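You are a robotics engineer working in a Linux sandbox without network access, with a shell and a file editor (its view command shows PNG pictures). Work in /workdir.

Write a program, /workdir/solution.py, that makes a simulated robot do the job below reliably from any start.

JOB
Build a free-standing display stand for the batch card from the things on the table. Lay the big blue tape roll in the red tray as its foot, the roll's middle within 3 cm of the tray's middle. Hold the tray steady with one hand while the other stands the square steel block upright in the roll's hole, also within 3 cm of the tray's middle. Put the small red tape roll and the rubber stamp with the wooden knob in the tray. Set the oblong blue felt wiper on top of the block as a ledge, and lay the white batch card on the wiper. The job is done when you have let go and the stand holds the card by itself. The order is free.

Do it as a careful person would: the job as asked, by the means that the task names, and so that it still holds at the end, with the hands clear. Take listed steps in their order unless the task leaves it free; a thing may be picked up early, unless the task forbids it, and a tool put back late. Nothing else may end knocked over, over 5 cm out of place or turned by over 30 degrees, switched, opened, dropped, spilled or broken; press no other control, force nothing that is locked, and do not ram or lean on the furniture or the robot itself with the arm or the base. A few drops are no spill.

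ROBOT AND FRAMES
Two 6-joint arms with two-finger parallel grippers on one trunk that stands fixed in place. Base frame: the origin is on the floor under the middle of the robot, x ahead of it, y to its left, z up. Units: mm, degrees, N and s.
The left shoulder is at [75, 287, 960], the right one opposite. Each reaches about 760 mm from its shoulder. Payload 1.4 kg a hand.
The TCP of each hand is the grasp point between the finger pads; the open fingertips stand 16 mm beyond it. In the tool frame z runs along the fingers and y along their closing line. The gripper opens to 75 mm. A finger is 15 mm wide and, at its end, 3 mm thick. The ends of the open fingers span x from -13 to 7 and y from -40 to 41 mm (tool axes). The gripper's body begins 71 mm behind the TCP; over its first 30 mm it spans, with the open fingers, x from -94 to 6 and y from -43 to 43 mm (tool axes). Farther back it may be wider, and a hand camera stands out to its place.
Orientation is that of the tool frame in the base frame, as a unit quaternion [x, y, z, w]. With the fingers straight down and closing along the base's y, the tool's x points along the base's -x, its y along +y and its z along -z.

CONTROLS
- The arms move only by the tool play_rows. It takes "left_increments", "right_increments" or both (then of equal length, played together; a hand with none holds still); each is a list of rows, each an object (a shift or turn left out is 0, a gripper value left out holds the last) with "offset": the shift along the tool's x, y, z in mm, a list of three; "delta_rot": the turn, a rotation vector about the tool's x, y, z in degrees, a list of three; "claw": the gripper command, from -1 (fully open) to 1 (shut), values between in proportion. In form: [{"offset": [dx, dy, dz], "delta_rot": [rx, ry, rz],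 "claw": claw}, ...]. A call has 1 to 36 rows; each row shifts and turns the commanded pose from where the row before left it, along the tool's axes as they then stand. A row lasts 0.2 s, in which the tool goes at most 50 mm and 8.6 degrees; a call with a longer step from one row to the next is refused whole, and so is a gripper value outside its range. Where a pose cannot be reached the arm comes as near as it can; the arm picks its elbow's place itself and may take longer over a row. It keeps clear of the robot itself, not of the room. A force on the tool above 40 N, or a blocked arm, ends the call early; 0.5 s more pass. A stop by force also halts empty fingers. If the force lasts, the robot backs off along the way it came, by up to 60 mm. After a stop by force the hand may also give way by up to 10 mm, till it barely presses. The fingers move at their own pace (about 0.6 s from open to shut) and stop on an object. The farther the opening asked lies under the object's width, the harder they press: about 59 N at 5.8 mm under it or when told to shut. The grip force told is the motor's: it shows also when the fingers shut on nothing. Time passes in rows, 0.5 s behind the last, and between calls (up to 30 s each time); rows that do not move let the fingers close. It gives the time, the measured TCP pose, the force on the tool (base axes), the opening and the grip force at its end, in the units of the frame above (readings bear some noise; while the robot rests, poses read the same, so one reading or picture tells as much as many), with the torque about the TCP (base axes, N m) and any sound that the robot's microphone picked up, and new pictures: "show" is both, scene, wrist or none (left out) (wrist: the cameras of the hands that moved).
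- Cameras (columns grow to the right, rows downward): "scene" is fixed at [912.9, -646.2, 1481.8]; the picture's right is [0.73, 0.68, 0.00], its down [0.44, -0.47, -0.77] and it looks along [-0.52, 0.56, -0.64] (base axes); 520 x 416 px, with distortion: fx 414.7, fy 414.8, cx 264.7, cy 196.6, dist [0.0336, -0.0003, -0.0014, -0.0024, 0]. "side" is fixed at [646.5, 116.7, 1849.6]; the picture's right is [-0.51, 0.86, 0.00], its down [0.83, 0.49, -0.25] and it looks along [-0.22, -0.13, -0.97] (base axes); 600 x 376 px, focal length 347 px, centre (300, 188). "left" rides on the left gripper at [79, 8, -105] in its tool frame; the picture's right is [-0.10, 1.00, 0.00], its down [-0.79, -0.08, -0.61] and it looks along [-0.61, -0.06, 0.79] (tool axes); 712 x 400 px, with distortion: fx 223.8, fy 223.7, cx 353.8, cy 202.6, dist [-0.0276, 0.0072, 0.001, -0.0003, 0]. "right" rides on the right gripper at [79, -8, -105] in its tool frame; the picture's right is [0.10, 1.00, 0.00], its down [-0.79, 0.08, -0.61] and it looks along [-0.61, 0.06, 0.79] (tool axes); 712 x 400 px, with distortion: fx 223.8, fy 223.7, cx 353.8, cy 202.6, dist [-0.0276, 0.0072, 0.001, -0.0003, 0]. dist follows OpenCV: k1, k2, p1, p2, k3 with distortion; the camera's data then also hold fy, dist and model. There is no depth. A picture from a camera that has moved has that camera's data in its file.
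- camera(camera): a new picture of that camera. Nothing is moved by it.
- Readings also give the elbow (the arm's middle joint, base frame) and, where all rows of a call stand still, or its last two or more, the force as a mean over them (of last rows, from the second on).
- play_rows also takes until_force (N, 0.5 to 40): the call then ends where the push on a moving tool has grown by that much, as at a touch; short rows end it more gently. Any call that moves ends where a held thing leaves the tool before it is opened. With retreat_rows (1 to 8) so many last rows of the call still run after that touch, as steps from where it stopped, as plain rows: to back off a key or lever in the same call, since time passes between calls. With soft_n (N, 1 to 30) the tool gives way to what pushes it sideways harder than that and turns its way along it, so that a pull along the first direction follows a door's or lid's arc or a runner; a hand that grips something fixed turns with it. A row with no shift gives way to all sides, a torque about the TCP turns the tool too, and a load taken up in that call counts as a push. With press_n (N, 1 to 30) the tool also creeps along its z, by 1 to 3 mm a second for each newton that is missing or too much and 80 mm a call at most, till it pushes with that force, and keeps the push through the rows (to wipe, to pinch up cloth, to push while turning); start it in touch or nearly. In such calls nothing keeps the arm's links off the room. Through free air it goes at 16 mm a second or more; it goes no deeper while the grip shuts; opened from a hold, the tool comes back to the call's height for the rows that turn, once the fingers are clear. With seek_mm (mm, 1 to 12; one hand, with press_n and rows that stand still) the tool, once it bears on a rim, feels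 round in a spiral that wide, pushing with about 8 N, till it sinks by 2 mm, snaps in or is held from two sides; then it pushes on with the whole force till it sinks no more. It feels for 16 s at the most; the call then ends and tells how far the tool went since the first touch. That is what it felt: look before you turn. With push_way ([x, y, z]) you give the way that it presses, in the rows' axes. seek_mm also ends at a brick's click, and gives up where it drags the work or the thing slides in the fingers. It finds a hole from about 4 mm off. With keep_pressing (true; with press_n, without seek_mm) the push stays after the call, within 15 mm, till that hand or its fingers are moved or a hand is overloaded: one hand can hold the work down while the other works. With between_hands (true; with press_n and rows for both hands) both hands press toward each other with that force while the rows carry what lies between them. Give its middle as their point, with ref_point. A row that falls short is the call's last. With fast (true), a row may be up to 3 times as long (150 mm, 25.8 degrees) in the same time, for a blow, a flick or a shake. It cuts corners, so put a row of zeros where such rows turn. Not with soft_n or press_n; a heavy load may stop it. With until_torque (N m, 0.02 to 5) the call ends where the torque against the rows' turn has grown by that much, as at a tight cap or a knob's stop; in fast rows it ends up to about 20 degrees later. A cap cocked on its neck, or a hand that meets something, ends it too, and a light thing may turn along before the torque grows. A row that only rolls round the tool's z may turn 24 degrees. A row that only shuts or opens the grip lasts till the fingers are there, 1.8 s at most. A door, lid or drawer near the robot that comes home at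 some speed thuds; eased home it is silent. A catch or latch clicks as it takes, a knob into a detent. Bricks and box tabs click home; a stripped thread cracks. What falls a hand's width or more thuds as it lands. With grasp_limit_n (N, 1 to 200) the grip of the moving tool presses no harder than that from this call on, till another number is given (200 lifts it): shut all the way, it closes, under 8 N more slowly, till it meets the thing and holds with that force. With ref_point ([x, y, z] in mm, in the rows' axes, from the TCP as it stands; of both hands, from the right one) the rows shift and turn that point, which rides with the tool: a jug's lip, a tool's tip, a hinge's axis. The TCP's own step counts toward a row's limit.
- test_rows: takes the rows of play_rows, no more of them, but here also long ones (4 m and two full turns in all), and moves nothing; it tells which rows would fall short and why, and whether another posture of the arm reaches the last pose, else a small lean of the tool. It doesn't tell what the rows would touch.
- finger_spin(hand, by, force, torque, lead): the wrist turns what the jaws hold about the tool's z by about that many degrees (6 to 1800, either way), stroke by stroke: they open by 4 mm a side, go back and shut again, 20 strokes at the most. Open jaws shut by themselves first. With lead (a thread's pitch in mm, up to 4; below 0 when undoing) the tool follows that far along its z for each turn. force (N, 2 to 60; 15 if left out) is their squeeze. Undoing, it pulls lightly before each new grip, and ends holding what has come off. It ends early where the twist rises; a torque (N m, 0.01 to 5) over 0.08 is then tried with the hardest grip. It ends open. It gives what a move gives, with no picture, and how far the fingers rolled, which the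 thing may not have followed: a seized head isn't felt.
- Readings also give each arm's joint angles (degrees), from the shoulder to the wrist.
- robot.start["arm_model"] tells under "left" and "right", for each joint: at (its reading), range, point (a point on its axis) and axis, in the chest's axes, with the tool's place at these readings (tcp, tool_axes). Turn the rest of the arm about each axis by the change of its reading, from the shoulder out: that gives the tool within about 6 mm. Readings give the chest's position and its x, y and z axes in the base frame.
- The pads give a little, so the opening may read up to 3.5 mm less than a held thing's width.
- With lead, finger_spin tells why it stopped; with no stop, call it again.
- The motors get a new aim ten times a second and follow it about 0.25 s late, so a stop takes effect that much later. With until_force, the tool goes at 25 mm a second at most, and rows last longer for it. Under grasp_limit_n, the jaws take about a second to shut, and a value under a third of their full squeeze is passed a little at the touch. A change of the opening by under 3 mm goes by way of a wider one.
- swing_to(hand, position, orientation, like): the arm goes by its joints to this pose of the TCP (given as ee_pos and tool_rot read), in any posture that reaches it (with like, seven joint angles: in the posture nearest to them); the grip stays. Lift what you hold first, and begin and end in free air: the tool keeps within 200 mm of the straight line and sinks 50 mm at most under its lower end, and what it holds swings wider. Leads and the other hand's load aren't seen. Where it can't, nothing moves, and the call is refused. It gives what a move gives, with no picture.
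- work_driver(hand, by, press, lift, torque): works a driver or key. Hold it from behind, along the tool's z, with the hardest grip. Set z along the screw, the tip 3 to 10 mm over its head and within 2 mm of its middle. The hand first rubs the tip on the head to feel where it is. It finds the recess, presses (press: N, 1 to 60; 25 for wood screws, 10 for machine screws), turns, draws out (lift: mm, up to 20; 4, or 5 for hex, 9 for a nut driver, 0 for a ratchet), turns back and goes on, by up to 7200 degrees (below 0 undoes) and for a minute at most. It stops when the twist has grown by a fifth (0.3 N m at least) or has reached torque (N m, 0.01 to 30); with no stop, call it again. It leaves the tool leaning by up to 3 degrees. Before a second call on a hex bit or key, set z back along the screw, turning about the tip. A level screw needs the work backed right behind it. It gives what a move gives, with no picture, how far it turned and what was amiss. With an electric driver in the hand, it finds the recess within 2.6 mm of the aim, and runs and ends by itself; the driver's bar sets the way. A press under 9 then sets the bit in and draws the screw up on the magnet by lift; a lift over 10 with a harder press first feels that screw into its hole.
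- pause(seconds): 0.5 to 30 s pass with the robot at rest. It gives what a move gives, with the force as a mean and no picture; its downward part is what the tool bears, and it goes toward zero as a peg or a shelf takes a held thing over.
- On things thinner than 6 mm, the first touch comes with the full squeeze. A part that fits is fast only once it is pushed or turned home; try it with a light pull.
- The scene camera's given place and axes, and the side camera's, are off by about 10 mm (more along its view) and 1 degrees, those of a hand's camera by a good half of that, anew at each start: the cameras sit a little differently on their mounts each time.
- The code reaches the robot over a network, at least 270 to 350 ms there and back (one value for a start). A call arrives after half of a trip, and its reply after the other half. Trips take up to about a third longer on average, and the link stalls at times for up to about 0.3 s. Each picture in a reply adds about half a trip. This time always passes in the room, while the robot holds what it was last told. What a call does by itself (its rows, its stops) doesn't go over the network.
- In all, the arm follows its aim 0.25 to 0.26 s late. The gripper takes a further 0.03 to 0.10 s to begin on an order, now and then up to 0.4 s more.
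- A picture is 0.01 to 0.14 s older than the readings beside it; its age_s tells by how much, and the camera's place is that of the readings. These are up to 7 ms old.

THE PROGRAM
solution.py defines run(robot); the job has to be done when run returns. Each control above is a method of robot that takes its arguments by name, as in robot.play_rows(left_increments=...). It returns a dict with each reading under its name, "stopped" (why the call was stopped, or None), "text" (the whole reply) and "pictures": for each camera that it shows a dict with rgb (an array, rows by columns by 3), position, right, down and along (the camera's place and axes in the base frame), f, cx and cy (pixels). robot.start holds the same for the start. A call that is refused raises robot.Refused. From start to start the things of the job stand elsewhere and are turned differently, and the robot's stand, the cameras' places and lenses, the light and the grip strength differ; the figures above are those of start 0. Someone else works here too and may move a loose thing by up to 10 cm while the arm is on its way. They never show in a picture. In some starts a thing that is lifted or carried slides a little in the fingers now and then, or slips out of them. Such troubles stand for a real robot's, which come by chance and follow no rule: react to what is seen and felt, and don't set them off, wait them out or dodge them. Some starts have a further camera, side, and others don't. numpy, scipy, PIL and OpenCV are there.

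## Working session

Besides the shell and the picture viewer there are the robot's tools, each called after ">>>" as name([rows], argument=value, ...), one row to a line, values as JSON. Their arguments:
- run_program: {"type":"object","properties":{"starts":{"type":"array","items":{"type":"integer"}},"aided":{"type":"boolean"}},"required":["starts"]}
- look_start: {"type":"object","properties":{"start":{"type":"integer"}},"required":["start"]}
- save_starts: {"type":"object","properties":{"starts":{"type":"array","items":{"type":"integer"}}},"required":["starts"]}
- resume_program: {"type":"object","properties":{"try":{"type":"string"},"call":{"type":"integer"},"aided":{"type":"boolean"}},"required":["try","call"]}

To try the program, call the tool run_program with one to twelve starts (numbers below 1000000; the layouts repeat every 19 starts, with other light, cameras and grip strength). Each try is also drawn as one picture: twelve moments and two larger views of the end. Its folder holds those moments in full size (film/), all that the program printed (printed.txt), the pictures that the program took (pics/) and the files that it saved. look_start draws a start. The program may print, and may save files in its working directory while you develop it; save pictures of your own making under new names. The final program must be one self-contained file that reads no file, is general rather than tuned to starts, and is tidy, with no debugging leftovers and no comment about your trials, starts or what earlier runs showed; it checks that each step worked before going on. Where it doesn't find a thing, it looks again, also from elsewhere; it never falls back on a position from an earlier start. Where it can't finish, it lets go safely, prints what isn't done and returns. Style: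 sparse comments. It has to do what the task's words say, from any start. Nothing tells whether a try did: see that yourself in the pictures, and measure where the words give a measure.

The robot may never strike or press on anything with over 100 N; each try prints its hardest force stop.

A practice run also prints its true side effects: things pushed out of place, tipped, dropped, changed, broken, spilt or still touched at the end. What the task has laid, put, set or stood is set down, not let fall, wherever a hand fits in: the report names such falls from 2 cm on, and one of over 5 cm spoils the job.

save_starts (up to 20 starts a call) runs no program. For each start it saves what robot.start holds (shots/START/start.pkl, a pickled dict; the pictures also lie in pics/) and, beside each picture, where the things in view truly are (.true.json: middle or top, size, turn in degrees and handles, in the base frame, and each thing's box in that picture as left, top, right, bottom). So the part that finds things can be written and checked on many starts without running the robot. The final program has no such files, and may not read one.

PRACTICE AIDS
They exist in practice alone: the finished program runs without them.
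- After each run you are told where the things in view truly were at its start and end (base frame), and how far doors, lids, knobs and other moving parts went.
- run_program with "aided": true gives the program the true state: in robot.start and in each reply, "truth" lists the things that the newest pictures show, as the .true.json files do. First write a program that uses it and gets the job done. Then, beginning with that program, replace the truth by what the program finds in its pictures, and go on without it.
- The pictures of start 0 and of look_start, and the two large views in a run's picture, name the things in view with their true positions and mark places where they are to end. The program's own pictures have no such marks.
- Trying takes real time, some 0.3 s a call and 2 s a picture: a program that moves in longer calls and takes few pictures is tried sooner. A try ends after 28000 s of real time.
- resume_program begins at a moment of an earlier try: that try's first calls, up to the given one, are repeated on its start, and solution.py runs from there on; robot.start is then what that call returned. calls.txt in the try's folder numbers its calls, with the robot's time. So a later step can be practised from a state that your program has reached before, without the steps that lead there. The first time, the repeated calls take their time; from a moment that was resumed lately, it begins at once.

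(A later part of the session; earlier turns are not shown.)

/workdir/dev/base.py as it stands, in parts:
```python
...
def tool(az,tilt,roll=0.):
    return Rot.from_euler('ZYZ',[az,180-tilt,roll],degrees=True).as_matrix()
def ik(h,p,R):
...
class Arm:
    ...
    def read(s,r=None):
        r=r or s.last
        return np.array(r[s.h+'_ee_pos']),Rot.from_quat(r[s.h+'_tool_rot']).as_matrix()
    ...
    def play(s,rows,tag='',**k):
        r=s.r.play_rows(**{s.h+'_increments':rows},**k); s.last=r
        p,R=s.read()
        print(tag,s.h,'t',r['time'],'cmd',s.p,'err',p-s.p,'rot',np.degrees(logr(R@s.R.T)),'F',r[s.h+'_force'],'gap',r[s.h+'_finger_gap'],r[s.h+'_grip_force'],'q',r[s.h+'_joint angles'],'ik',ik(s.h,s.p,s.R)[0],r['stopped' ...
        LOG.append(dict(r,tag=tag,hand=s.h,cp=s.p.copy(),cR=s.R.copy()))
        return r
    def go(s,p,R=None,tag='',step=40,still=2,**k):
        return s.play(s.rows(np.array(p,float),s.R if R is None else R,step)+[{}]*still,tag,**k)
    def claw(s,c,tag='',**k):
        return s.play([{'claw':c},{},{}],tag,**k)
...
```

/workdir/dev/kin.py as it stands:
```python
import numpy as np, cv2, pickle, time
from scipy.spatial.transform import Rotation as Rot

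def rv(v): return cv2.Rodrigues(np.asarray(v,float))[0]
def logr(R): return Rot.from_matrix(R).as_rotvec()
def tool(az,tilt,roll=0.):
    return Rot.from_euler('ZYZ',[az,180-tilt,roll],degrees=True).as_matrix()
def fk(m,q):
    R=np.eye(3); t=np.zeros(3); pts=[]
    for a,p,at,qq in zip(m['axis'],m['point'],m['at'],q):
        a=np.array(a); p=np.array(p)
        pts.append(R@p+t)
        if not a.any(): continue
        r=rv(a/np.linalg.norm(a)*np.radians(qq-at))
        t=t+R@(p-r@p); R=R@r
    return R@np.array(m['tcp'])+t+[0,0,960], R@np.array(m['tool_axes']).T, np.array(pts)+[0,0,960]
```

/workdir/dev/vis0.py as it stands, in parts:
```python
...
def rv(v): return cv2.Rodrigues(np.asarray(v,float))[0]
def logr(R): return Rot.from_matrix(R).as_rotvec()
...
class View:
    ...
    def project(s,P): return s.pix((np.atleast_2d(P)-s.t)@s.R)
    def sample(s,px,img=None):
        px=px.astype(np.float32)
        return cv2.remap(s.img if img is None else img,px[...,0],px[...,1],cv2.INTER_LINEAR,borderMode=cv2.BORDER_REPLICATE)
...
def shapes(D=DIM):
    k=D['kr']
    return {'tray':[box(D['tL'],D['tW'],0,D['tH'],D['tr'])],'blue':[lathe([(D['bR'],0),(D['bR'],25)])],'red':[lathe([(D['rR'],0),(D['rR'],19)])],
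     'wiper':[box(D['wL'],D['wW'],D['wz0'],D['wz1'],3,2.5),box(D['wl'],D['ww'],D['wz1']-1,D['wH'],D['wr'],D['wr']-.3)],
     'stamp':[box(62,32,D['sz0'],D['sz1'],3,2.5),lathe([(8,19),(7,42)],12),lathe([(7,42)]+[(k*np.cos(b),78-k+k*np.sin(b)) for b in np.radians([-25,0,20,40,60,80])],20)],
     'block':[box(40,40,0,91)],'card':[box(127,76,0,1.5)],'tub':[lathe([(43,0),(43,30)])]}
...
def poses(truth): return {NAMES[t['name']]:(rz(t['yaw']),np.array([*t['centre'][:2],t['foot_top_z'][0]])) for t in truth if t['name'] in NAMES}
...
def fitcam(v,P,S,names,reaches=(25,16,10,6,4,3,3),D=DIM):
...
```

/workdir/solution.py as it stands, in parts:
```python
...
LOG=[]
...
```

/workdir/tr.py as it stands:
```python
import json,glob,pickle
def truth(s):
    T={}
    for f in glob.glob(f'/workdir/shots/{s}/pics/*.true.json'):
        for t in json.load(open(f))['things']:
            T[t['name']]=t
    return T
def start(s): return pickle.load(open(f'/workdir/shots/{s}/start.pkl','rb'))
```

```bash
cd /workdir && cat > dev/e3.py <<'E'
import sys,pickle; sys.path.insert(0,'dev'); sys.path.insert(0,'.')
from vis0 import *
from kin import fk
from tr import start
np.set_printoptions(precision=2)
for s in range(6):
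  C=pickle.load(open(f'runs/004_start{s}/cams.pkl','rb')); M=start(s)['arm_model']
  for c in('left','right'):
    O=[o for o in C if o['c']==c and o['n']>200]
    def res(x):
        out=[]
        for o in O:
            q=np.array(o['q']); p0,R0,_=fk(M[c],q); p,R,_=fk(M[c],q+np.insert(x[:6],2,0))
            Rc=R@rv(np.radians(x[6:9]))@R0.T@o['R0']; tc=p+R@(R0.T@(o['t0']-p0)+x[9:12])
            if len(x)>12: tc=tc+x[12:15]
            out.append(np.r_[np.degrees(logr(o['R']@Rc.T))*4,o['t']-tc])
        return np.array(out)
    for sig in ([3]*6+[.5]*3+[3]*3,[3]*6+[.5]*3+[3]*3+[10]*3):
        sig=np.array(sig)
        x=least_squares(lambda x:np.r_[res(x).ravel(),x/sig],0*sig,loss='soft_l1',f_scale=2).x; r=res(x)
        print(s,c,len(O),'dq',x[:6].round(1),'he',x[6:12].round(1),x[12:].round(1),'rms',(np.sqrt((r**2).mean(0))/[4,4,4,1,1,1]))
E
python3 dev/e3.py
```

```text
0 left 17 dq [-0.2 -1.1  2.1 -1.3 -0.2 -0.1] he [ 0.6  0.5 -0.  -1.7  0.5  1.2] [] rms [0.51 0.69 0.24 2.7  1.99 2.48]
0 left 17 dq [-0.5 -1.4  2.7 -1.5 -0.3 -0.4] he [ 0.6  0.5 -0.  -1.6  0.6  0.3] [ 0.9 -2.7 -0.4] rms [0.49 0.7  0.24 2.62 2.05 2.49]
0 right 15 dq [-0.2 -7.1  8.  -7.6  0.2  1.1] he [-0.3 -0.8  0.2  1.3 -5.2 -3. ] [] rms [ 0.34  0.48  0.28  5.93 10.14  6.59]
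0 right 15 dq [ 0.5  0.8 -4.7 -2.9  0.2  1.6] he [ -0.   -0.7   0.3   1.9  -8.2 -15.8] [-28.9  -2.6 -23.2] rms [0.43 0.48 0.29 2.4  2.13 3.21]
1 left 16 dq [ 0.4  1.  -0.8  1.6  1.7  0.3] he [ 0.2  0.3 -0.2  1.7  3.1 -3.6] [] rms [0.31 0.4  0.23 2.29 2.6  1.88]
1 left 16 dq [ 0.4 -0.6  0.8  1.7  1.7  0.3] he [ 0.2  0.2 -0.2  2.8  2.8 -3.2] [ 7.9 -1.5 -2.7] rms [0.3  0.38 0.22 1.69 1.52 1.63]
1 right 17 dq [-0.2 -2.3  3.5 -3.5 -0.6  0.9] he [ 0.4 -0.5  0.1  6.4 -1.1 -4.7] [] rms [0.25 0.57 0.22 2.98 3.01 1.92]
1 right 17 dq [-0.1 -0.6  2.2 -4.1 -0.6  1. ] he [ 0.5 -0.4  0.1  6.1 -0.8 -1.8] [-8.7 -2.3  7.7] rms [0.26 0.56 0.22 2.59 1.25 1.91]
2 left 17 dq [-1.5  2.  -1.3  1.9 -1.7 -0.2] he [-0.1 -0.1  0.2  1.1 -4.2 -5.9] [] rms [0.33 0.49 0.22 2.05 3.72 2.14]
2 left 17 dq [-0.9 -0.1  1.   1.8 -1.6  0.4] he [-0.1 -0.2  0.2  2.1 -3.3 -4.1] [10.6  0.  -1.5] rms [0.3  0.44 0.23 1.39 1.87 1.45]
2 right 15 dq [ 1.1 -0.5 -0.1  0.1  2.4  0.4] he [-0.2  0.5  0.1  8.7 -1.5 -2. ] [] rms [0.34 0.53 0.31 2.88 2.19 1.37]
2 right 15 dq [ 0.2  0.3 -0.9  0.   2.2 -0.4] he [-0.3  0.6  0.   8.3 -0.3 -2.3] [-5.1  3.8  0.9] rms [0.29 0.49 0.32 2.12 2.13 1.25]
3 left 17 dq [-0.1  1.6 -0.8  1.5  0.4 -2.4] he [ -0.1  -0.    0.1   2.8  -0.2 -11.4] [] rms [0.3  0.58 0.18 2.45 3.67 2.34]
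3 left 17 dq [-0.6 -0.9  1.5  1.9  0.4 -2.9] he [ 0.  -0.1  0.1  4.1 -0.5 -9.1] [10.2 -7.9 -3.1] rms [0.28 0.59 0.18 1.31 1.42 2.15]
3 right 16 dq [ 0.3  0.5 -0.8  1.1  0.5 -4.2] he [-0.1  0.5 -0.3  3.7  3.3 -4.7] [] rms [0.46 0.38 0.2  2.1  2.35 2.52]
3 right 16 dq [ 0.   0.   0.1  0.7  0.5 -4.5] he [-0.1  0.5 -0.3  5.1  2.7 -3.5] [2.7 2.8 3.3] rms [0.45 0.37 0.2  1.75 1.87 2.39]
4 left 17 dq [-0.4  2.4 -2.3  3.1 -0.2 -3.3] he [ 0.6 -0.1 -0.1 -5.4  4.7  6. ] [] rms [0.33 0.49 0.17 2.3  3.94 2.08]
4 left 17 dq [-0.4 -0.4 -1.4  5.1 -0.1 -3.3] he [ 0.7 -0.2 -0.1 -4.3  4.2  7.9] [ 13.3  -5.4 -11.1] rms [0.3  0.51 0.17 1.34 0.98 1.68]
4 right 16 dq [ 0.1 -2.2  1.4 -2.9  0.3  0.6] he [ 0.1 -0.4 -0.2 11.4  3.  -0.1] [] rms [0.36 0.42 0.29 3.   5.57 4.24]
4 right 16 dq [ 0.1  0.   0.  -3.9  0.2  0.5] he [ 0.2 -0.3 -0.1  6.9  2.  -0.8] [-14.9  -1.1   3.9] rms [0.34 0.42 0.3  2.52 2.7  2.2 ]
5 left 17 dq [-1.   1.6 -0.7  1.6 -0.3  0.5] he [-0.3  0.4 -0.1 11.2  1.1 -7.9] [] rms [0.3  0.31 0.21 1.77 4.42 2.64]
5 left 17 dq [-0.4 -1.5 -0.1  4.2 -0.2  1. ] he [-0.3  0.3 -0.1 11.9  1.1 -6.8] [ 15.1  -2.  -15.7] rms [0.31 0.27 0.22 0.93 1.54 1.18]
5 right 16 dq [-0.6 -1.   1.7 -1.4 -1.1  0.4] he [-0.  -0.2 -0.2 -1.4  3.3 14.1] [] rms [0.23 0.52 0.15 2.8  1.8  2.48]
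5 right 16 dq [-0.5 -0.1 -0.9  0.3 -1.1  0.5] he [-0.  -0.2 -0.2 -1.7  3.7 12.1] [-3.2 -1.7 -8. ] rms [0.25 0.52 0.15 2.17 1.51 2.41]
```

```bash
cd /workdir && cat > dev/e3.py <<'E'
import sys,pickle; sys.path.insert(0,'dev'); sys.path.insert(0,'.')
from vis0 import *
from kin import fk
from tr import start
np.set_printoptions(precision=1)
Q0=np.array([0,25,80,60,90,0])
blocks=dict(dq=[3]*6,her=[.5]*3,het=[4]*3,bt=[10]*3,br=[3]*3,gain=[3]*6,wr=[4]*3,tr=[4]*3)
models=[('dq','her','het'),('dq','her','het','gain'),('dq','her','het','br','bt'),('dq','her','het','wr'),('dq','her','het','br'),('dq','her','het','br','bt','gain')]
tot={m:[] for m in models}
for s in range(6):
  C=pickle.load(open(f'runs/004_start{s}/cams.pkl','rb')); M=start(s)['arm_model']
  for c in('left','right'):
    O=[o for o in C if o['c']==c and o['n']>200]
    for o in O: o['fk']=fk(M[c],o['q'])
    for m in models:
        def un(x):
            D={k:np.zeros(len(v)) for k,v in blocks.items()}; i=0
            for k in m: D[k]=x[i:i+len(D[k])]; i+=len(D[k])
            return D
        def res(x):
            out=[]; D=un(x)
            for o in O:
                q=np.array(o['q']); p0,R0,_=o['fk']; p,R,pts=fk(M[c],q+np.insert(D['dq']+D['gain']*(np.delete(q,2)-Q0)/100,2,0))
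                B=rv(np.radians(D['br'])); p=B@(p-pts[0])+pts[0]+D['bt']; R=rv(np.radians(D['wr']))@B@R
                Rc=R@rv(np.radians(D['her']))@R0.T@o['R0']; tc=p+R@(R0.T@(o['t0']-p0)+D['het'])
                out.append(np.r_[np.degrees(logr(o['R']@Rc.T))*4,o['t']-tc])
            return np.array(out)
        sig=np.concatenate([blocks[k] for k in m])
        x=least_squares(lambda x:np.r_[res(x).ravel(),x/sig],0.*sig,loss='soft_l1',f_scale=2,max_nfev=12).x; r=res(x); rms=(np.sqrt((r**2).mean(0))/[.4,.4,.4,1,1,1]); tot[m].append(rms)
        if s in(0,4): print(s,c,' '.join(f'{k}{un(x)[k]}' for k in m),'rms',rms)
for m in models: print(m,np.mean(tot[m],0))
E
python3 dev/e3.py
```

```text
0 left dq[-0.2 -1.1  2.1 -1.3 -0.2 -0.1] her[ 0.6  0.5 -0. ] het[-1.7  0.5  1.3] rms [5.1 6.9 2.4 2.7 2.  2.5]
0 left dq[-0.2 -1.1  1.9 -0.9 -0.3 -0.1] her[ 0.5  0.4 -0. ] het[-1.7  0.7  2.6] gain[ 0.   0.4  0.1 -1.  -1.5  0.1] rms [4.8 6.6 2.4 2.7 2.  2.5]
0 left dq[-0.3 -0.5  2.6 -1.3 -0.7 -0.4] her[ 0.6  0.4 -0. ] het[-1.4  0.6  0.3] br[ 0.  -1.   0.3] bt[ 2.5 -2.3 -1.6] rms [3.1 6.9 2.4 2.6 2.2 2.6]
0 left dq[-0.6 -0.9  1.9 -1.  -1.3 -0.5] her[0.5 0.5 0. ] het[-2.1  0.1  1. ] wr[ 0.7 -0.6  0.3] rms [3.5 6.6 2.7 2.5 2.2 2.6]
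0 left dq[-0.2 -0.2  1.9 -1.2 -0.8 -0.3] her[ 0.5  0.4 -0. ] het[-1.5  0.3  1.1] br[ 0.2 -0.8  0.2] rms [3.5 6.7 2.5 2.7 2.2 2.6]
0 left dq[-0.3 -1.1  2.7 -0.7 -0.8 -0.3] her[ 0.5  0.3 -0. ] het[-1.3  0.8  1.7] br[ 0.  -1.1  0.3] bt[ 5.  -3.  -3.4] gain[ 0.6  0.8 -0.6 -1.6 -1.1 -0.1] rms [2.5 6.1 2.3 2.7 2.2 2.6]
0 right dq[-0.2 -7.   7.9 -7.7  0.2  1.2] her[-0.3 -0.8  0.2] het[ 1.4 -5.6 -3.3] rms [ 3.4  4.8  2.8  6.1 10.1  6.5]
0 right dq[ 0.2 -5.9  8.1 -9.3  0.4  1.7] her[-0.2 -0.2  0.2] het[  4.7  -8.3 -12.5] gain[ 6.6 -1.6 -6.1 -3.1  0.8 -1.9] rms [ 5.3  8.2 12.8  4.7  4.1  4. ]
0 right dq[ 0.3  1.1 -4.7 -2.8 -0.   1.9] her[-0.  -0.7  0.2] het[  1.9  -8.9 -16.4] br[-0.3 -0.6  0.3] bt[-27.1  -3.8 -24.9] rms [4.  5.4 2.9 2.4 2.  2.9]
0 right dq[ 0.6 -5.1  5.9 -5.2  1.1  0.6] her[-0.4 -1.2  0.2] het[-0.7 -6.9 -5.6] wr[ 1.4 -2.  -1.1] rms [7.3 4.4 3.6 5.  8.2 5.3]
0 right dq[ 0.2 -4.7  7.6 -7.5  0.4  1.5] her[-0.1 -1.1  0.2] het[ 0.9 -6.8 -2.9] br[ 0.5 -2.   0.2] rms [6.3 4.4 3.1 5.3 7.8 7. ]
0 right dq[ 0.3  1.5 -5.6 -2.5 -0.1  1.9] her[ 0.  -0.6  0.2] het[  1.8  -9.1 -17.7] br[-0.3 -0.6  0.3] bt[-28.3  -4.  -27.3] gain[-0.3  0.   1.6  1.1  2.  -0.2] rms [3.8 4.9 2.6 2.3 2.1 3.1]
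4 left dq[-0.4  2.4 -2.4  3.2 -0.2 -3.3] her[ 0.6 -0.1 -0.1] het[-5.5  4.9  6.3] rms [3.3 4.9 1.7 2.3 4.  2.1]
4 left dq[ 0.4  2.5 -3.3  4.1 -0.3 -3.3] her[ 0.5 -0.1 -0.1] het[-4.7  4.4  9.6] gain[-3.5 -0.3  1.4 -0.7 -2.7  0.3] rms [2.4 4.7 5.  1.3 1.7 1.7]
4 left dq[-0.2 -0.4 -1.4  5.1 -0.3 -3.3] her[ 0.7 -0.2 -0.1] het[-4.3  4.4  8.1] br[ 0.2 -0.1  0.2] bt[ 13.4  -4.9 -10.9] rms [2.9 4.9 1.6 1.3 1.  1.8]
4 left dq[-0.6  1.3 -1.   1.7 -0.9 -3.2] her[ 0.6 -0.1 -0.1] het[-4.7  5.2  7. ] wr[ 1.1  0.9 -0.2] rms [4.6 3.6 1.6 2.2 3.6 1.3]
4 left dq[-0.2  0.7 -2.3  3.2 -0.5 -3.3] her[ 0.6  0.1 -0.1] het[-5.   4.8  6.6] br[0.7 1.3 0.2] rms [5.7 4.  1.6 2.1 3.1 2. ]
4 left dq[-0.2 -0.3 -2.1  5.9 -0.5 -3.3] her[ 0.6 -0.2 -0.1] het[-4.4  4.6 10.7] br[ 0.3 -0.1  0.2] bt[ 12.8  -4.5 -11. ] gain[-0.7  1.   0.4 -1.4 -3.1  0. ] rms [2.  3.9 1.9 1.2 0.9 1.5]
4 right dq[ 0.1 -2.2  1.4 -2.9  0.3  0.5] her[ 0.1 -0.4 -0.1] het[11.5  3.2 -0.1] rms [3.6 4.2 2.9 3.  5.6 4.2]
4 right dq[ 0.1 -2.5  2.1 -2.6  0.5  0.5] her[-0.1 -0.7 -0.1] het[8.9 2.9 0.8] gain[ 2.3  0.5 -2.6 -4.1 -1.3  0.9] rms [4.4 4.7 5.4 2.6 3.9 2.6]
4 right dq[ 0.1  0.3  0.1 -3.9  0.4  0.4] her[ 0.2 -0.2 -0.1] het[ 7.2  2.2 -1.2] br[ 0.3 -0.3  0.1] bt[-14.1  -0.3   3.2] rms [3.1 4.2 2.9 2.5 2.6 2.3]
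4 right dq[ 0.4 -1.7  0.8 -2.2  0.6  0.1] her[ 0.1 -0.2 -0.1] het[10.4  3.2 -0.7] wr[ 0.6 -0.8 -0.5] rms [3.5 4.4 2.8 2.9 5.  4.1]
4 right dq[ 0.2 -0.8  1.5 -3.2  0.6  0.6] her[ 0.1 -0.3 -0.1] het[10.8  2.7 -0.8] br[ 0.4 -1.3  0.2] rms [4.5 4.5 2.8 2.8 4.5 4.1]
4 right dq[ 0.  -0.4  2.1 -4.9  0.6  0.3] her[-0.  -0.4 -0.1] het[ 6.9  2.6 -0.4] br[ 0.4 -0.3  0. ] bt[-12.5   0.9   8.8] gain[ 0.4 -1.3 -2.6 -2.6 -0.7  0.5] rms [3.3 3.6 2.9 2.1 2.6 2.1]
('dq', 'her', 'het') [3.4 4.9 2.3 2.8 3.8 2.7]
('dq', 'her', 'het', 'gain') [3.5 5.  4.4 2.3 2.3 2.2]
('dq', 'her', 'het', 'br', 'bt') [2.7 4.6 2.2 1.9 1.7 1.9]
('dq', 'her', 'het', 'wr') [3.8 4.1 2.4 2.5 3.4 2.4]
('dq', 'her', 'het', 'br') [4.1 4.4 2.3 2.5 3.1 2.7]
('dq', 'her', 'het', 'br', 'bt', 'gain') [2.4 4.1 2.3 1.8 1.7 1.8]
```

```bash
cd /workdir && sed -i "s/^LOG=\[\]/LOG=[]\nimport builtins\ndef print(*a): builtins.print(*a,file=open('log.txt','a'))/; s/,'ik',ik(s.h,s.p,s.R)\[0\]/,'dq',r[s.h+'_joint angles']-ik(s.h,s.p,s.R)[0]/; s/,'q',r\[s.h+'_joint angles'\]//" dev/base.py && cat dev/base.py > solution.py; cat >> solution.py <<'E'
def main(robot):
    A=Arm(robot,'left')
    A.go([600,450,1000],tool(16,75),'pre')
    A.go([650,470,880],None,'pre2')
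    r=A.go([650,470,800],None,'down',step=5,until_force=12,show='both',still=0)
    print(r['text'])
    A.play([{}]*3,'rest')
    A.p,A.R=A.read()
    A.go([600,450,1000],None,'up')
    A.play([{}]*10,'rest')
    R=tool(-2,45)
    A.go([540,223,960],R,'over')
    A.go([540,223,890],R,'over',show='wrist')
    A.go([588,223,850],R,'at',step=15,still=5,show='wrist')
    A.claw(1,'shut',show='both')
    for z in (860,870,880,900,930):
        A.go([588,223,z],R,'lift',step=10,show='wrist')
    A.play([{}]*10,'rest',show='both')
    A.play([{}]*10,'rest')
    R=tool(-30,45)
    A.go([600,0,930],R,'carry',step=20,show='both')
    for z in (890,875,865,855,845):
        A.go([600,0,z],R,'lower',step=5,show='wrist')
    r=A.claw(-1,'open',show='both')
    A.go([560,25,900],R,'back',step=15)
    A.go([500,100,1000],R,'back')
    R=tool(-70,72,90)
    print(ik('left',np.array([450,350,811.]),R),ik('left',np.array([450,350,811.]),tool(-70,72,-90)))
E
python3 -c "
exec(open('dev/base.py').read()); import builtins
for az in (-50,-60,-70):
  for roll in (90,-90):
    R=tool(az,72,roll); builtins.print(az,roll,R[:,0],R[:,1],ik('left',np.array([440,350,811.]),R))
for roll in (90,-90): builtins.print(ik('left',np.array([520,50,917.]),tool(-45,90,roll)))
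"
```

```text
-50 90 [ 0.8  0.6 -0. ] [ 0.2 -0.2  1. ] (array([ -30.3,   37.2,    0. ,  140.6,  -25.1,   20.4, -151. ]), np.float64(231.41034138275327))
-50 -90 [-0.8 -0.6 -0. ] [-0.2  0.2 -1. ] (array([-32.6,  45.6,   0. , 116. ,  -3.2,  19.4,  22.8]), np.float64(324.30054771068706))
-60 90 [ 0.9  0.5 -0. ] [ 0.2 -0.3  1. ] (array([-32.1,  41.9,   0. , 122.8,  21.7,  18.1, 173.2]), np.float64(299.6296954021346))
-60 -90 [-0.9 -0.5 -0. ] [-0.2  0.3 -1. ] (array([-31.6,  53. ,   0. ,  97.2,  34.9,  18.1,  -5.3]), np.float64(385.52525976636815))
-70 90 [ 0.9  0.3 -0. ] [ 0.1 -0.3  1. ] (array([-32.8,  51.7,   0. , 104.7,  58. ,  22. , 143.6]), np.float64(362.2259436946259))
-70 -90 [-0.9 -0.3 -0. ] [-0.1  0.3 -1. ] (array([-30.2,  63.8,   0. ,  76.2,  68.6,  20.6, -30.2]), np.float64(441.4845308373579))
(array([ 27.7,  42.1,   0. , 133. , -85.1,  72.7, -90. ]), np.float64(261.19419736775495))
(array([ 15.2,  45.2,   0. , 123.8, -79. ,  60.2,  90. ]), np.float64(296.1507338755138))
```

```bash
cd /workdir && python3 - <<'E'
s=open('solution.py').read()
s=s[:s.index("    R=tool(-70,72,90)")]+'''
    A.go([480,350,980],tool(0,45,-45),'via')
    R=tool(-57,72,-90); g=np.array([426,346.6,815])
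    A.go(g-R[:,2]*50+[0,0,60],R,'card above')
    A.claw(0.3)
    A.go(g-R[:,2]*45,R,'card pre',step=10,still=6,show='both')
    A.go(g,R,'card at',step=6,still=6,show='both')
    A.play([{'claw':1},{},{},{}],'shut',show='both',grasp_limit_n=15)
    A.go(g+[0,0,20],R,'card lift',step=6,show='both')
    A.go(g+[0,0,80],R,'card lift',step=10,show='both')
    A.go([520,330,920],tool(-57,90,-90),'card level',step=10,show='both')
    LOG.append(robot.camera(camera='side'))
'''
open('solution.py','w').write(s)
E
```

```text
(no output)
```

>>> run_program(starts=[0], aided=true)

```text
start 0: the program ran to its end; ended at 89 s after 36 calls; force stops 0; side effects: reject tray was pushed out of place; card is still touched; picture: runs/005_start0/film.png
truly, at the start (base frame, mm): masking tape middle [611.0, -241.0, 792.0], turned -179.0 degrees; reject tray middle [560.0, 13.0, 805.0], turned -82.0 degrees; height gauge block middle [588.0, 223.0, 825.0], turned 178.0 degrees; insulating tape middle [644.0, 359.0, 789.0], turned -70.0 degrees; rubber stamp middle [483.0, -458.0, 819.0], turned -151.0 degrees; felt wiper middle [423.0, -301.0, 801.0], turned -92.0 degrees; batch card middle [460.0, 290.0, 811.0], turned -90.0 degrees; main switch middle [475.0, -707.0, 852.0], turned to 0.0 degrees (shut -90.0, open 0.0); thermal paste tub middle [460.0, 290.0, 795.0], turned -90.0 degrees; feed start button middle [450.0, -780.0, 847.0], slid to -0.0 (shut 0.0, open 5.0); feed stop button middle [450.0, -840.0, 847.0], slid to -0.0 (shut 0.0, open 5.0)
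truly, at the end (base frame, mm): masking tape middle [609.0, -346.0, 792.0], turned -177.0 degrees; reject tray middle [562.0, -128.0, 805.0], turned -85.0 degrees; height gauge block middle [567.0, 70.0, 825.0], turned 130.0 degrees; insulating tape middle [644.0, 359.0, 789.0], turned -70.0 degrees; rubber stamp middle [483.0, -458.0, 819.0], turned -151.0 degrees; felt wiper middle [423.0, -301.0, 801.0], turned -92.0 degrees; batch card middle [551.0, 275.0, 925.0], turned -90.0 degrees; thermal paste tub middle [460.0, 290.0, 795.0], turned -90.0 degrees; main switch middle [475.0, -707.0, 852.0], turned to 0.0 degrees (shut -90.0, open 0.0); busbar middle [575.0, 663.0, 787.0], turned -87.0 degrees; busbar middle [623.0, 663.0, 787.0], turned -91.0 degrees; feed start button middle [450.0, -780.0, 847.0], slid to -0.0 (shut 0.0, open 5.0); busbar middle [575.0, 719.0, 787.0], turned -93.0 degrees; busbar tray middle [600.0, 720.0, 790.0], turned -90.0 degrees; busbar middle [623.0, 719.0, 787.0], turned -94.0 degrees; stack pusher middle [938.0, 251.0, 899.0], slid to 0.0 (shut 90.0, open -500.0)
truly, parts that move: main switch turns from -90 (shut) to 0 (open) degrees: 0 at the start, 0 to 0 on the way, 0 at the end; feed start button slides from 0 (shut) to 5 (open) mm: -0 at the start, -0 to -0 on the way, -0 at the end; feed stop button slides from 0 (shut) to 5 (open) mm: -0 at the start, -0 to -0 on the way, -0 at the end; stack pusher slides from 90 (shut) to -500 (open) mm: 0 at the start, 0 to 0 on the way, 0 at the end; pusher back button slides from 0 (shut) to 5 (open) mm: -0 at the start, -0 to -0 on the way, -0 at the end; stack press button slides from 0 (shut) to 5 (open) mm: -0 at the start, -0 to -0 on the way, -0 at the end; middle cupboard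 left door turns from 0 (shut) to 110 (open) degrees: 0 at the start, 0 to 0 on the way, 0 at the end
```

```bash
cd /workdir && grep -v '^left_\|^right_\|^chest' runs/005_start0/log.txt | sed 's/  */ /g; s/ left t / /'; cat > dev/sheet.py <<'E'
import sys,pickle,cv2,numpy as np
def sheet(ims,n,out='v/a.png'):
    h=max(i.shape[0] for i in ims); w=max(i.shape[1] for i in ims)
    ims=[np.pad(i,((0,h-i.shape[0]),(0,w-i.shape[1]),(0,0))) for i in ims]
    while len(ims)%n: ims.append(ims[0]*0)
    cv2.imwrite(out,np.vstack([np.hstack(ims[i:i+n]) for i in range(0,len(ims),n)]))
def lab(im,t):
    im=np.ascontiguousarray(im); cv2.putText(im,str(t),(4,16),0,.5,(0,255,255),1); return im
E
python3 -c "
import sys; sys.path.insert(0,'dev')
from sheet import *
L=pickle.load(open('runs/005_start0/log.pkl','rb'))
ims=[lab(cv2.resize(r['pictures']['scene']['rgb'][20:280,240:520,::-1],None,fx=1.5,fy=1.5,interpolation=cv2.INTER_CUBIC),r['tag']) for r in L[1:] if 'scene' in (r.get('pictures') or {})]
sheet(ims,4)
"
```

```text
pre 3.7 cmd [ 600. 450. 1000.] err [-3.4 -1. -0.2] rot [-0.1 0.5 0.3] F [-5.0, -1.2, -0.5] gap 74.8 0.0 dq [ 0.2 -0.7 0. 0.5 0.7 0.5 0.1] None
pre2 5.7 cmd [650. 470. 880.] err [-2.2 -2. 0.9] rot [-0.3 0.6 0.5] F [-3.5, -2.5, 2.3] gap 74.8 0.2 dq [ 0.3 -0.8 0. 0.4 1. 0.7 0.2] None
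down 8.6 cmd [650. 470. 800.] err [ 0.7 -0.7 50.2] rot [-0. -0.5 0.2] F [0.5, -0.8, 0.3] gap 74.8 0.0 dq [ 0.1 -8.1 0. 1.5 6.3 0.2 0.2] stopped in row 11 (left hand): the force on the tool changed by as much as was asked; the commanded pose now lies on the row's line, as far along as the tool got
time: 8.6
left joints allow a turn about the tool's z of: [110.0, -110.0]
stopped in row 11 (left hand): the force on the tool changed by as much as was asked; the commanded pose now lies on the row's line, as far along as the tool got
rest 10.4 cmd [650. 470. 800.] err [ 0.7 -0.8 50.2] rot [-0. -0.5 0.2] F [-0.4, -0.7, -0.2] gap 74.8 0.0 dq [ 0.1 -8.1 0. 1.5 6.3 0.3 0.2] None
up 12.4 cmd [ 600. 450. 1000.] err [ 3.7 2.5 -0.6] rot [-0. -0. -0.2] F [4.6, 1.6, -0.1] gap 74.8 0.0 dq [-0.3 0.9 0. -1.1 0.1 -0.4 -0.1] None
rest 15.3 cmd [ 600. 450. 1000.] err [ 3.5 2.5 -0.7] rot [-0. -0. -0.3] F [4.2, 2.4, 0.1] gap 74.8 0.0 dq [-0.3 0.8 0. -1.1 0.1 -0.4 -0.1] None
over 17.8 cmd [540. 223. 960.] err [-1.7 1.2 2.1] rot [-0.1 -0.2 -0.4] F [-4.2, 1.7, -1.2] gap 74.8 0.1 dq [-0.3 -0.6 0. 0.5 -0.1 -0.7 -0.4] None
over 19.4 cmd [540. 223. 890.] err [-0.5 1.1 5.1] rot [-0.1 -0.1 -0.4] F [0.7, 0.1, 1.1] gap 74.8 0.0 dq [-0.3 -0.6 0. -0.3 0.8 -0.7 -0.4] None
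at 22.3 cmd [588. 223. 850.] err [-6. 0.9 0.7] rot [0. 0.7 0.1] F [-4.3, 0.3, 1.1] gap 74.8 0.2 dq [-0. -0.9 0. 1. 0.6 -0. 0.2] None
shut 24.3 cmd [588. 223. 850.] err [-3. 0.1 2.3] rot [-0. 0.4 -0. ] F [-2.0, 0.3, 0.2] gap 40.0 58.9 dq [-0. -0.7 0. 0.3 0.8 -0. 0.1] None
lift 26.1 cmd [588. 223. 860.] err [-3.3 0.1 -7.1] rot [-0. 0.4 -0. ] F [-2.4, -0.4, -3.7] gap 40.0 58.6 dq [-0. 0.3 0. 1. -0.8 -0. 0.1] None
lift 27.7 cmd [588. 223. 870.] err [ -5.5 0.7 -16.2] rot [ 0.1 1.6 -0.1] F [-1.0, -0.1, -6.5] gap 40.0 59.5 dq [-0. 1.2 0. 1.2 -0.8 -0. -0. ] None
lift 29.3 cmd [588. 223. 880.] err [ -8.8 1.2 -25.3] rot [0.4 2.9 0. ] F [1.0, 0.2, -7.4] gap 40.0 59.1 dq [-0. 2. 0. 1.3 -0.4 -0.1 0.1] None
lift 31.2 cmd [588. 223. 900.] err [-21. 2.9 -43.4] rot [ 0.8 6.7 -0.1] F [0.6, 0.3, -9.8] gap 40.0 58.8 dq [-0. 3. 0. 2.1 1.7 -0.2 0.3] None
lift 33.2 cmd [588. 223. 930.] err [-40.2 6.3 -71.3] rot [ 1.8 12.9 0. ] F [-0.6, -0.2, -14.4] gap 40.0 59.2 dq [-0.1 4.8 0. 3.1 5.2 -0.3 0.2] None
rest 36.2 cmd [588. 223. 930.] err [-39.9 6.3 -70.8] rot [ 1.8 12.9 0. ] F [-0.5, -0.6, -13.8] gap 40.0 58.9 dq [-0.1 4.7 0. 3. 5.2 -0.3 0.2] None
rest 39.3 cmd [588. 223. 930.] err [-39.4 6.1 -70.1] rot [ 1.8 12.8 0. ] F [-0.4, 0.3, -13.9] gap 40.0 58.8 dq [-0.1 4.7 0. 3. 5.2 -0.3 0.2] None
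carry 43.0 cmd [600. 0. 930.] err [-27.9 55.9 -65.5] rot [10. 11.9 3.9] F [-9.8, 10.7, -9.8] gap 40.0 59.6 dq [-2.5 2.8 0. 3. 9.4 3.5 -0.8] None
lower 46.2 cmd [600. 0. 890.] err [-27.4 56.5 -30.6] rot [ 9.6 10.4 4. ] F [7.0, 2.6, 4.7] gap 40.0 59.0 dq [-2.4 0.6 0. -0.1 13.3 3.9 -0.9] None
lower 48.2 cmd [600. 0. 875.] err [-27.3 56.3 -16.3] rot [9.3 9.9 4. ] F [3.9, 3.3, 8.9] gap 40.0 58.8 dq [-2.4 -0.8 0. -0.8 14.5 3.9 -1. ] None
lower 50.0 cmd [600. 0. 865.] err [-27.1 56.3 -7. ] rot [9.1 9.5 4.1] F [2.2, 5.1, 11.0] gap 40.0 59.0 dq [-2.4 -1.7 0. -1.1 15.4 4. -1. ] None
lower 51.8 cmd [600. 0. 855.] err [-27. 56.2 2.4] rot [8.9 8.9 4. ] F [0.5, 5.9, 13.5] gap 40.0 59.1 dq [-2.4 -2.9 0. -0.8 15.7 4. -1. ] None
lower 53.6 cmd [600. 0. 845.] err [-26.5 56.1 11.6] rot [8.8 8.5 4. ] F [-2.2, 7.0, 15.3] gap 40.0 59.1 dq [-2.4 -3.9 0. -1.1 16.6 4. -1. ] None
open 55.5 cmd [600. 0. 845.] err [ 1.5 5.1 13.3] rot [ 0.4 -0.6 0.2] F [-0.7, 1.4, 2.4] gap 75.1 0.0 dq [-0.3 -1.5 0. -0.1 1.4 0.5 -0.4] None
back 58.1 cmd [560. 25. 900.] err [ 1.9 1.5 -4.4] rot [ 0.5 0.1 -0. ] F [5.4, -3.1, 0.0] gap 75.1 0.1 dq [-0.2 0.7 0. -0.4 -0. 0.2 -0.5] None
back 60.2 cmd [ 500. 100. 1000.] err [ 1.8 -1.9 -0.2] rot [-0.1 0.2 0.4] F [3.7, -3.7, 1.8] gap 75.1 0.1 dq [ 0.2 0.7 0. -0.9 0.4 0.3 0.5] None
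via 63.2 cmd [480. 350. 980.] err [1.1 2.8 2.8] rot [0.6 0.2 0. ] F [1.9, -0.1, 0.5] gap 75.1 0.1 dq [-0.1 0.3 0. -1.2 1.1 0.5 -0.6] None
card above 65.8 cmd [400.1 386.5 890.5] err [-1.7 0.4 2.6] rot [ 0.6 0.5 -0.5] F [-2.8, -5.1, 1.7] gap 75.1 0.1 dq [-0. -0.4 0. -0.6 1.6 1. -0.7] None
 67.6 cmd [400.1 386.5 890.5] err [-1.6 0.7 2.6] rot [ 0.6 0.6 -0.4] F [0.0, -0.2, 1.4] gap 26.7 0.2 dq [-0.1 -0.4 0. -0.6 1.5 1. -0.5] None
card pre 71.1 cmd [402.7 382.5 828.9] err [-0.9 4.1 4. ] rot [ 1. 0.3 -0.1] F [-0.5, 0.3, 2.3] gap 26.7 0.1 dq [-0.4 -0.7 0. -0.7 1.6 1.1 -0.7] None
card at 75.0 cmd [426. 346.6 815. ] err [-2.4 2.3 -4.3] rot [0.2 1.3 0.2] F [1.9, 3.2, -1.4] gap 26.7 0.1 dq [-0.4 0.7 0. -0.8 2. 0.9 -0.9] None
shut 79.0 cmd [426. 346.6 815. ] err [-0.9 -0.8 9.8] rot [-3.9 -0.3 0.2] F [0.9, 0.9, -0.5] gap 1.8 17.6 dq [-0.4 0.6 0. -1.1 3.3 -3.4 -1. ] None
card lift 81.4 cmd [426. 346.6 835. ] err [-1.3 0.5 0.1] rot [-1.8 0.5 -0.2] F [1.5, 2.0, -2.6] gap 1.7 16.7 dq [-0.3 1.3 0. -1.3 2.8 -1.2 -1.5] None
card lift 84.2 cmd [426. 346.6 895. ] err [-2.5 0.1 -2.6] rot [-1.4 1. 0. ] F [1.1, 0.4, -2.6] gap 1.7 16.1 dq [-0.3 1.2 0. -0.5 1.7 -0.7 -0.8] None
card level 87.7 cmd [520. 330. 920.] err [-2. 2.9 3. ] rot [0.3 0.5 0.1] F [-2.9, -0.9, 1.9] gap 1.7 16.1 dq [-0.4 -1.6 0. 0.5 4.7 -0.3 -3.3] None
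```

View /workdir/v/a.png

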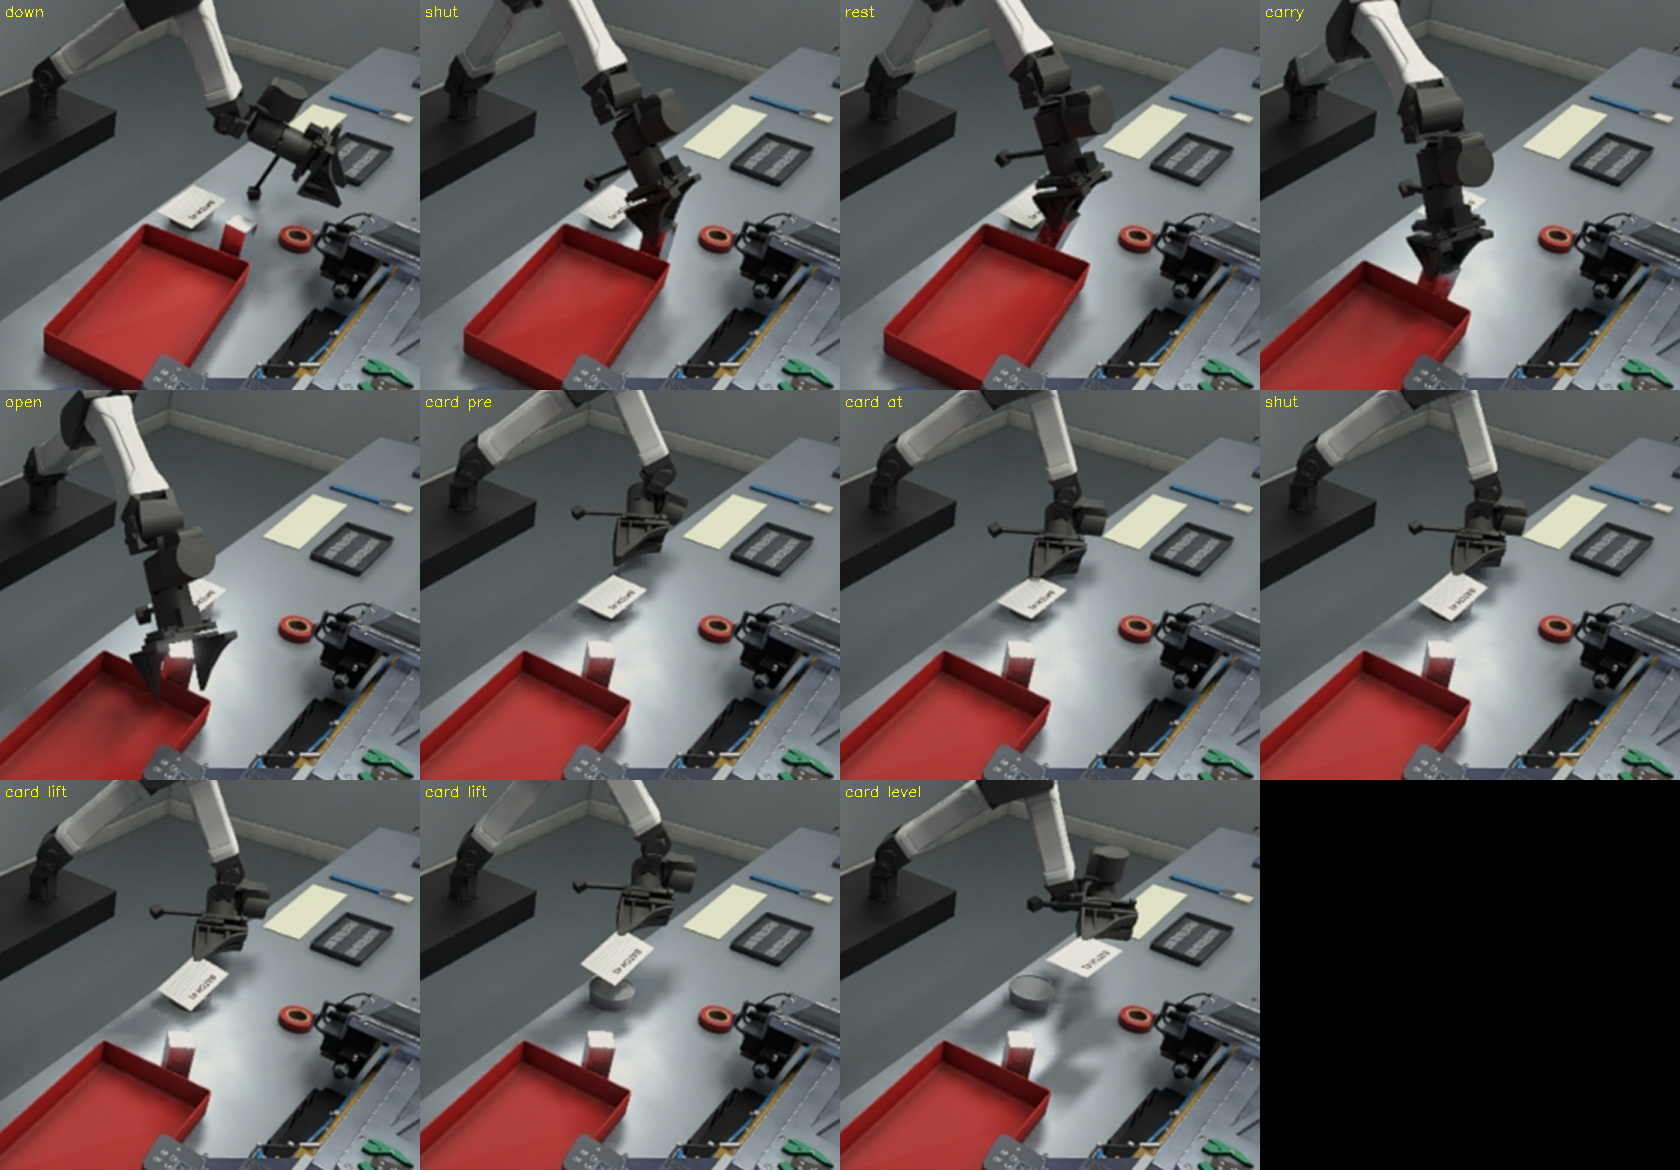

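```bash
cd /workdir && cat > dev/hmap.py <<'E'
import sys,pickle; sys.path.insert(0,'dev'); sys.path.insert(0,'.')
from vis0 import *
from tr import *
from sheet import *
S=shapes(); V=[]; errs=[]
for s in range(38):
    P=poses(truth(s).values()); d=start(s)
    for c in('scene','side'):
        v=View(d['pictures'][c]); x,e,n=fitcam(v,P,S,['tray','blue','red','wiper','stamp','block','card'])
        errs.append(np.r_[v.R.T@x[:3],v.R.T@x[3:],e]); V.append((v,P['tub'][1]-[460,290,780]))
np.set_printoptions(precision=2)
print(np.sqrt(np.mean(np.square(errs),0)),np.abs(errs).max(0))
xs=np.arange(350,900,2.5); ys=np.arange(-760,800,2.5); X,Y=np.meshgrid(xs,ys,indexing='ij'); zs=np.arange(780,1020,6); C=[];M=[]
for z in zs:
    s1=0;s2=0;n=0;m=0
    for v,o in V:
        px=v.project(np.stack([X,Y,0*X+z],-1).reshape(-1,3)+o).reshape(*X.shape,2); h,w=v.rgb.shape[:2]
        ok=(px[...,0]>0)&(px[...,0]<w)&(px[...,1]>0)&(px[...,1]<h); im=v.sample(px); g=np.log(im+15); g=g-cv2.GaussianBlur(g,(0,0),3)
        s1=s1+g*ok[...,None]; s2=s2+(g*g).sum(2)*ok; n=n+ok; m=m+im*ok[...,None]
    n=n+1e-3
    C.append(cv2.GaussianBlur((s1**2).sum(2)/n/n,(0,0),2)/(cv2.GaussianBlur(s2/n,(0,0),2)+.01)); M.append((m/n[...,None]).astype(np.uint8))
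C=np.array(C); k=C.argmax(0); H=zs[k]; H[C.max(0)<.12]=780
np.save('dev/H.npy',H)
im=np.take_along_axis(np.array(M),k[None,...,None],0)[0]; hm=cv2.applyColorMap(((H-780)/240*255).astype(np.uint8),cv2.COLORMAP_TURBO)
out=[]
for a in(im[:,:,::-1],hm):
    a=cv2.resize(a,None,fx=2.5,fy=2.5,interpolation=cv2.INTER_NEAREST)
    for x in range(400,900,100): cv2.line(a,(0,x-350),(2000,x-350),(255,255,255),1); cv2.putText(a,str(x),(0,x-352),0,.4,(0,255,255))
    for y in range(-700,800,100): cv2.line(a,(y+760,0),(y+760,600),(255,255,255),1); cv2.putText(a,str(y),(y+762,12),0,.4,(0,255,255))
    out.append(a)
for i,z in enumerate(range(780,1020,20)):
    c=cv2.applyColorMap(np.uint8([[(z-780)/240*255]]),cv2.COLORMAP_TURBO)[0,0].tolist(); cv2.rectangle(out[1],(400+i*50,70),(450+i*50,95),c,-1); cv2.putText(out[1],str(z),(405+i*50,110),0,.45,(255,255,255))
sheet(out,1)
E
python3 dev/hmap.py
```

```text
[ 0.57  0.57  0.47  6.04  6.26 11.18  0.33] [ 1.84  2.6   1.12 14.98 16.27 31.85  0.42]
```

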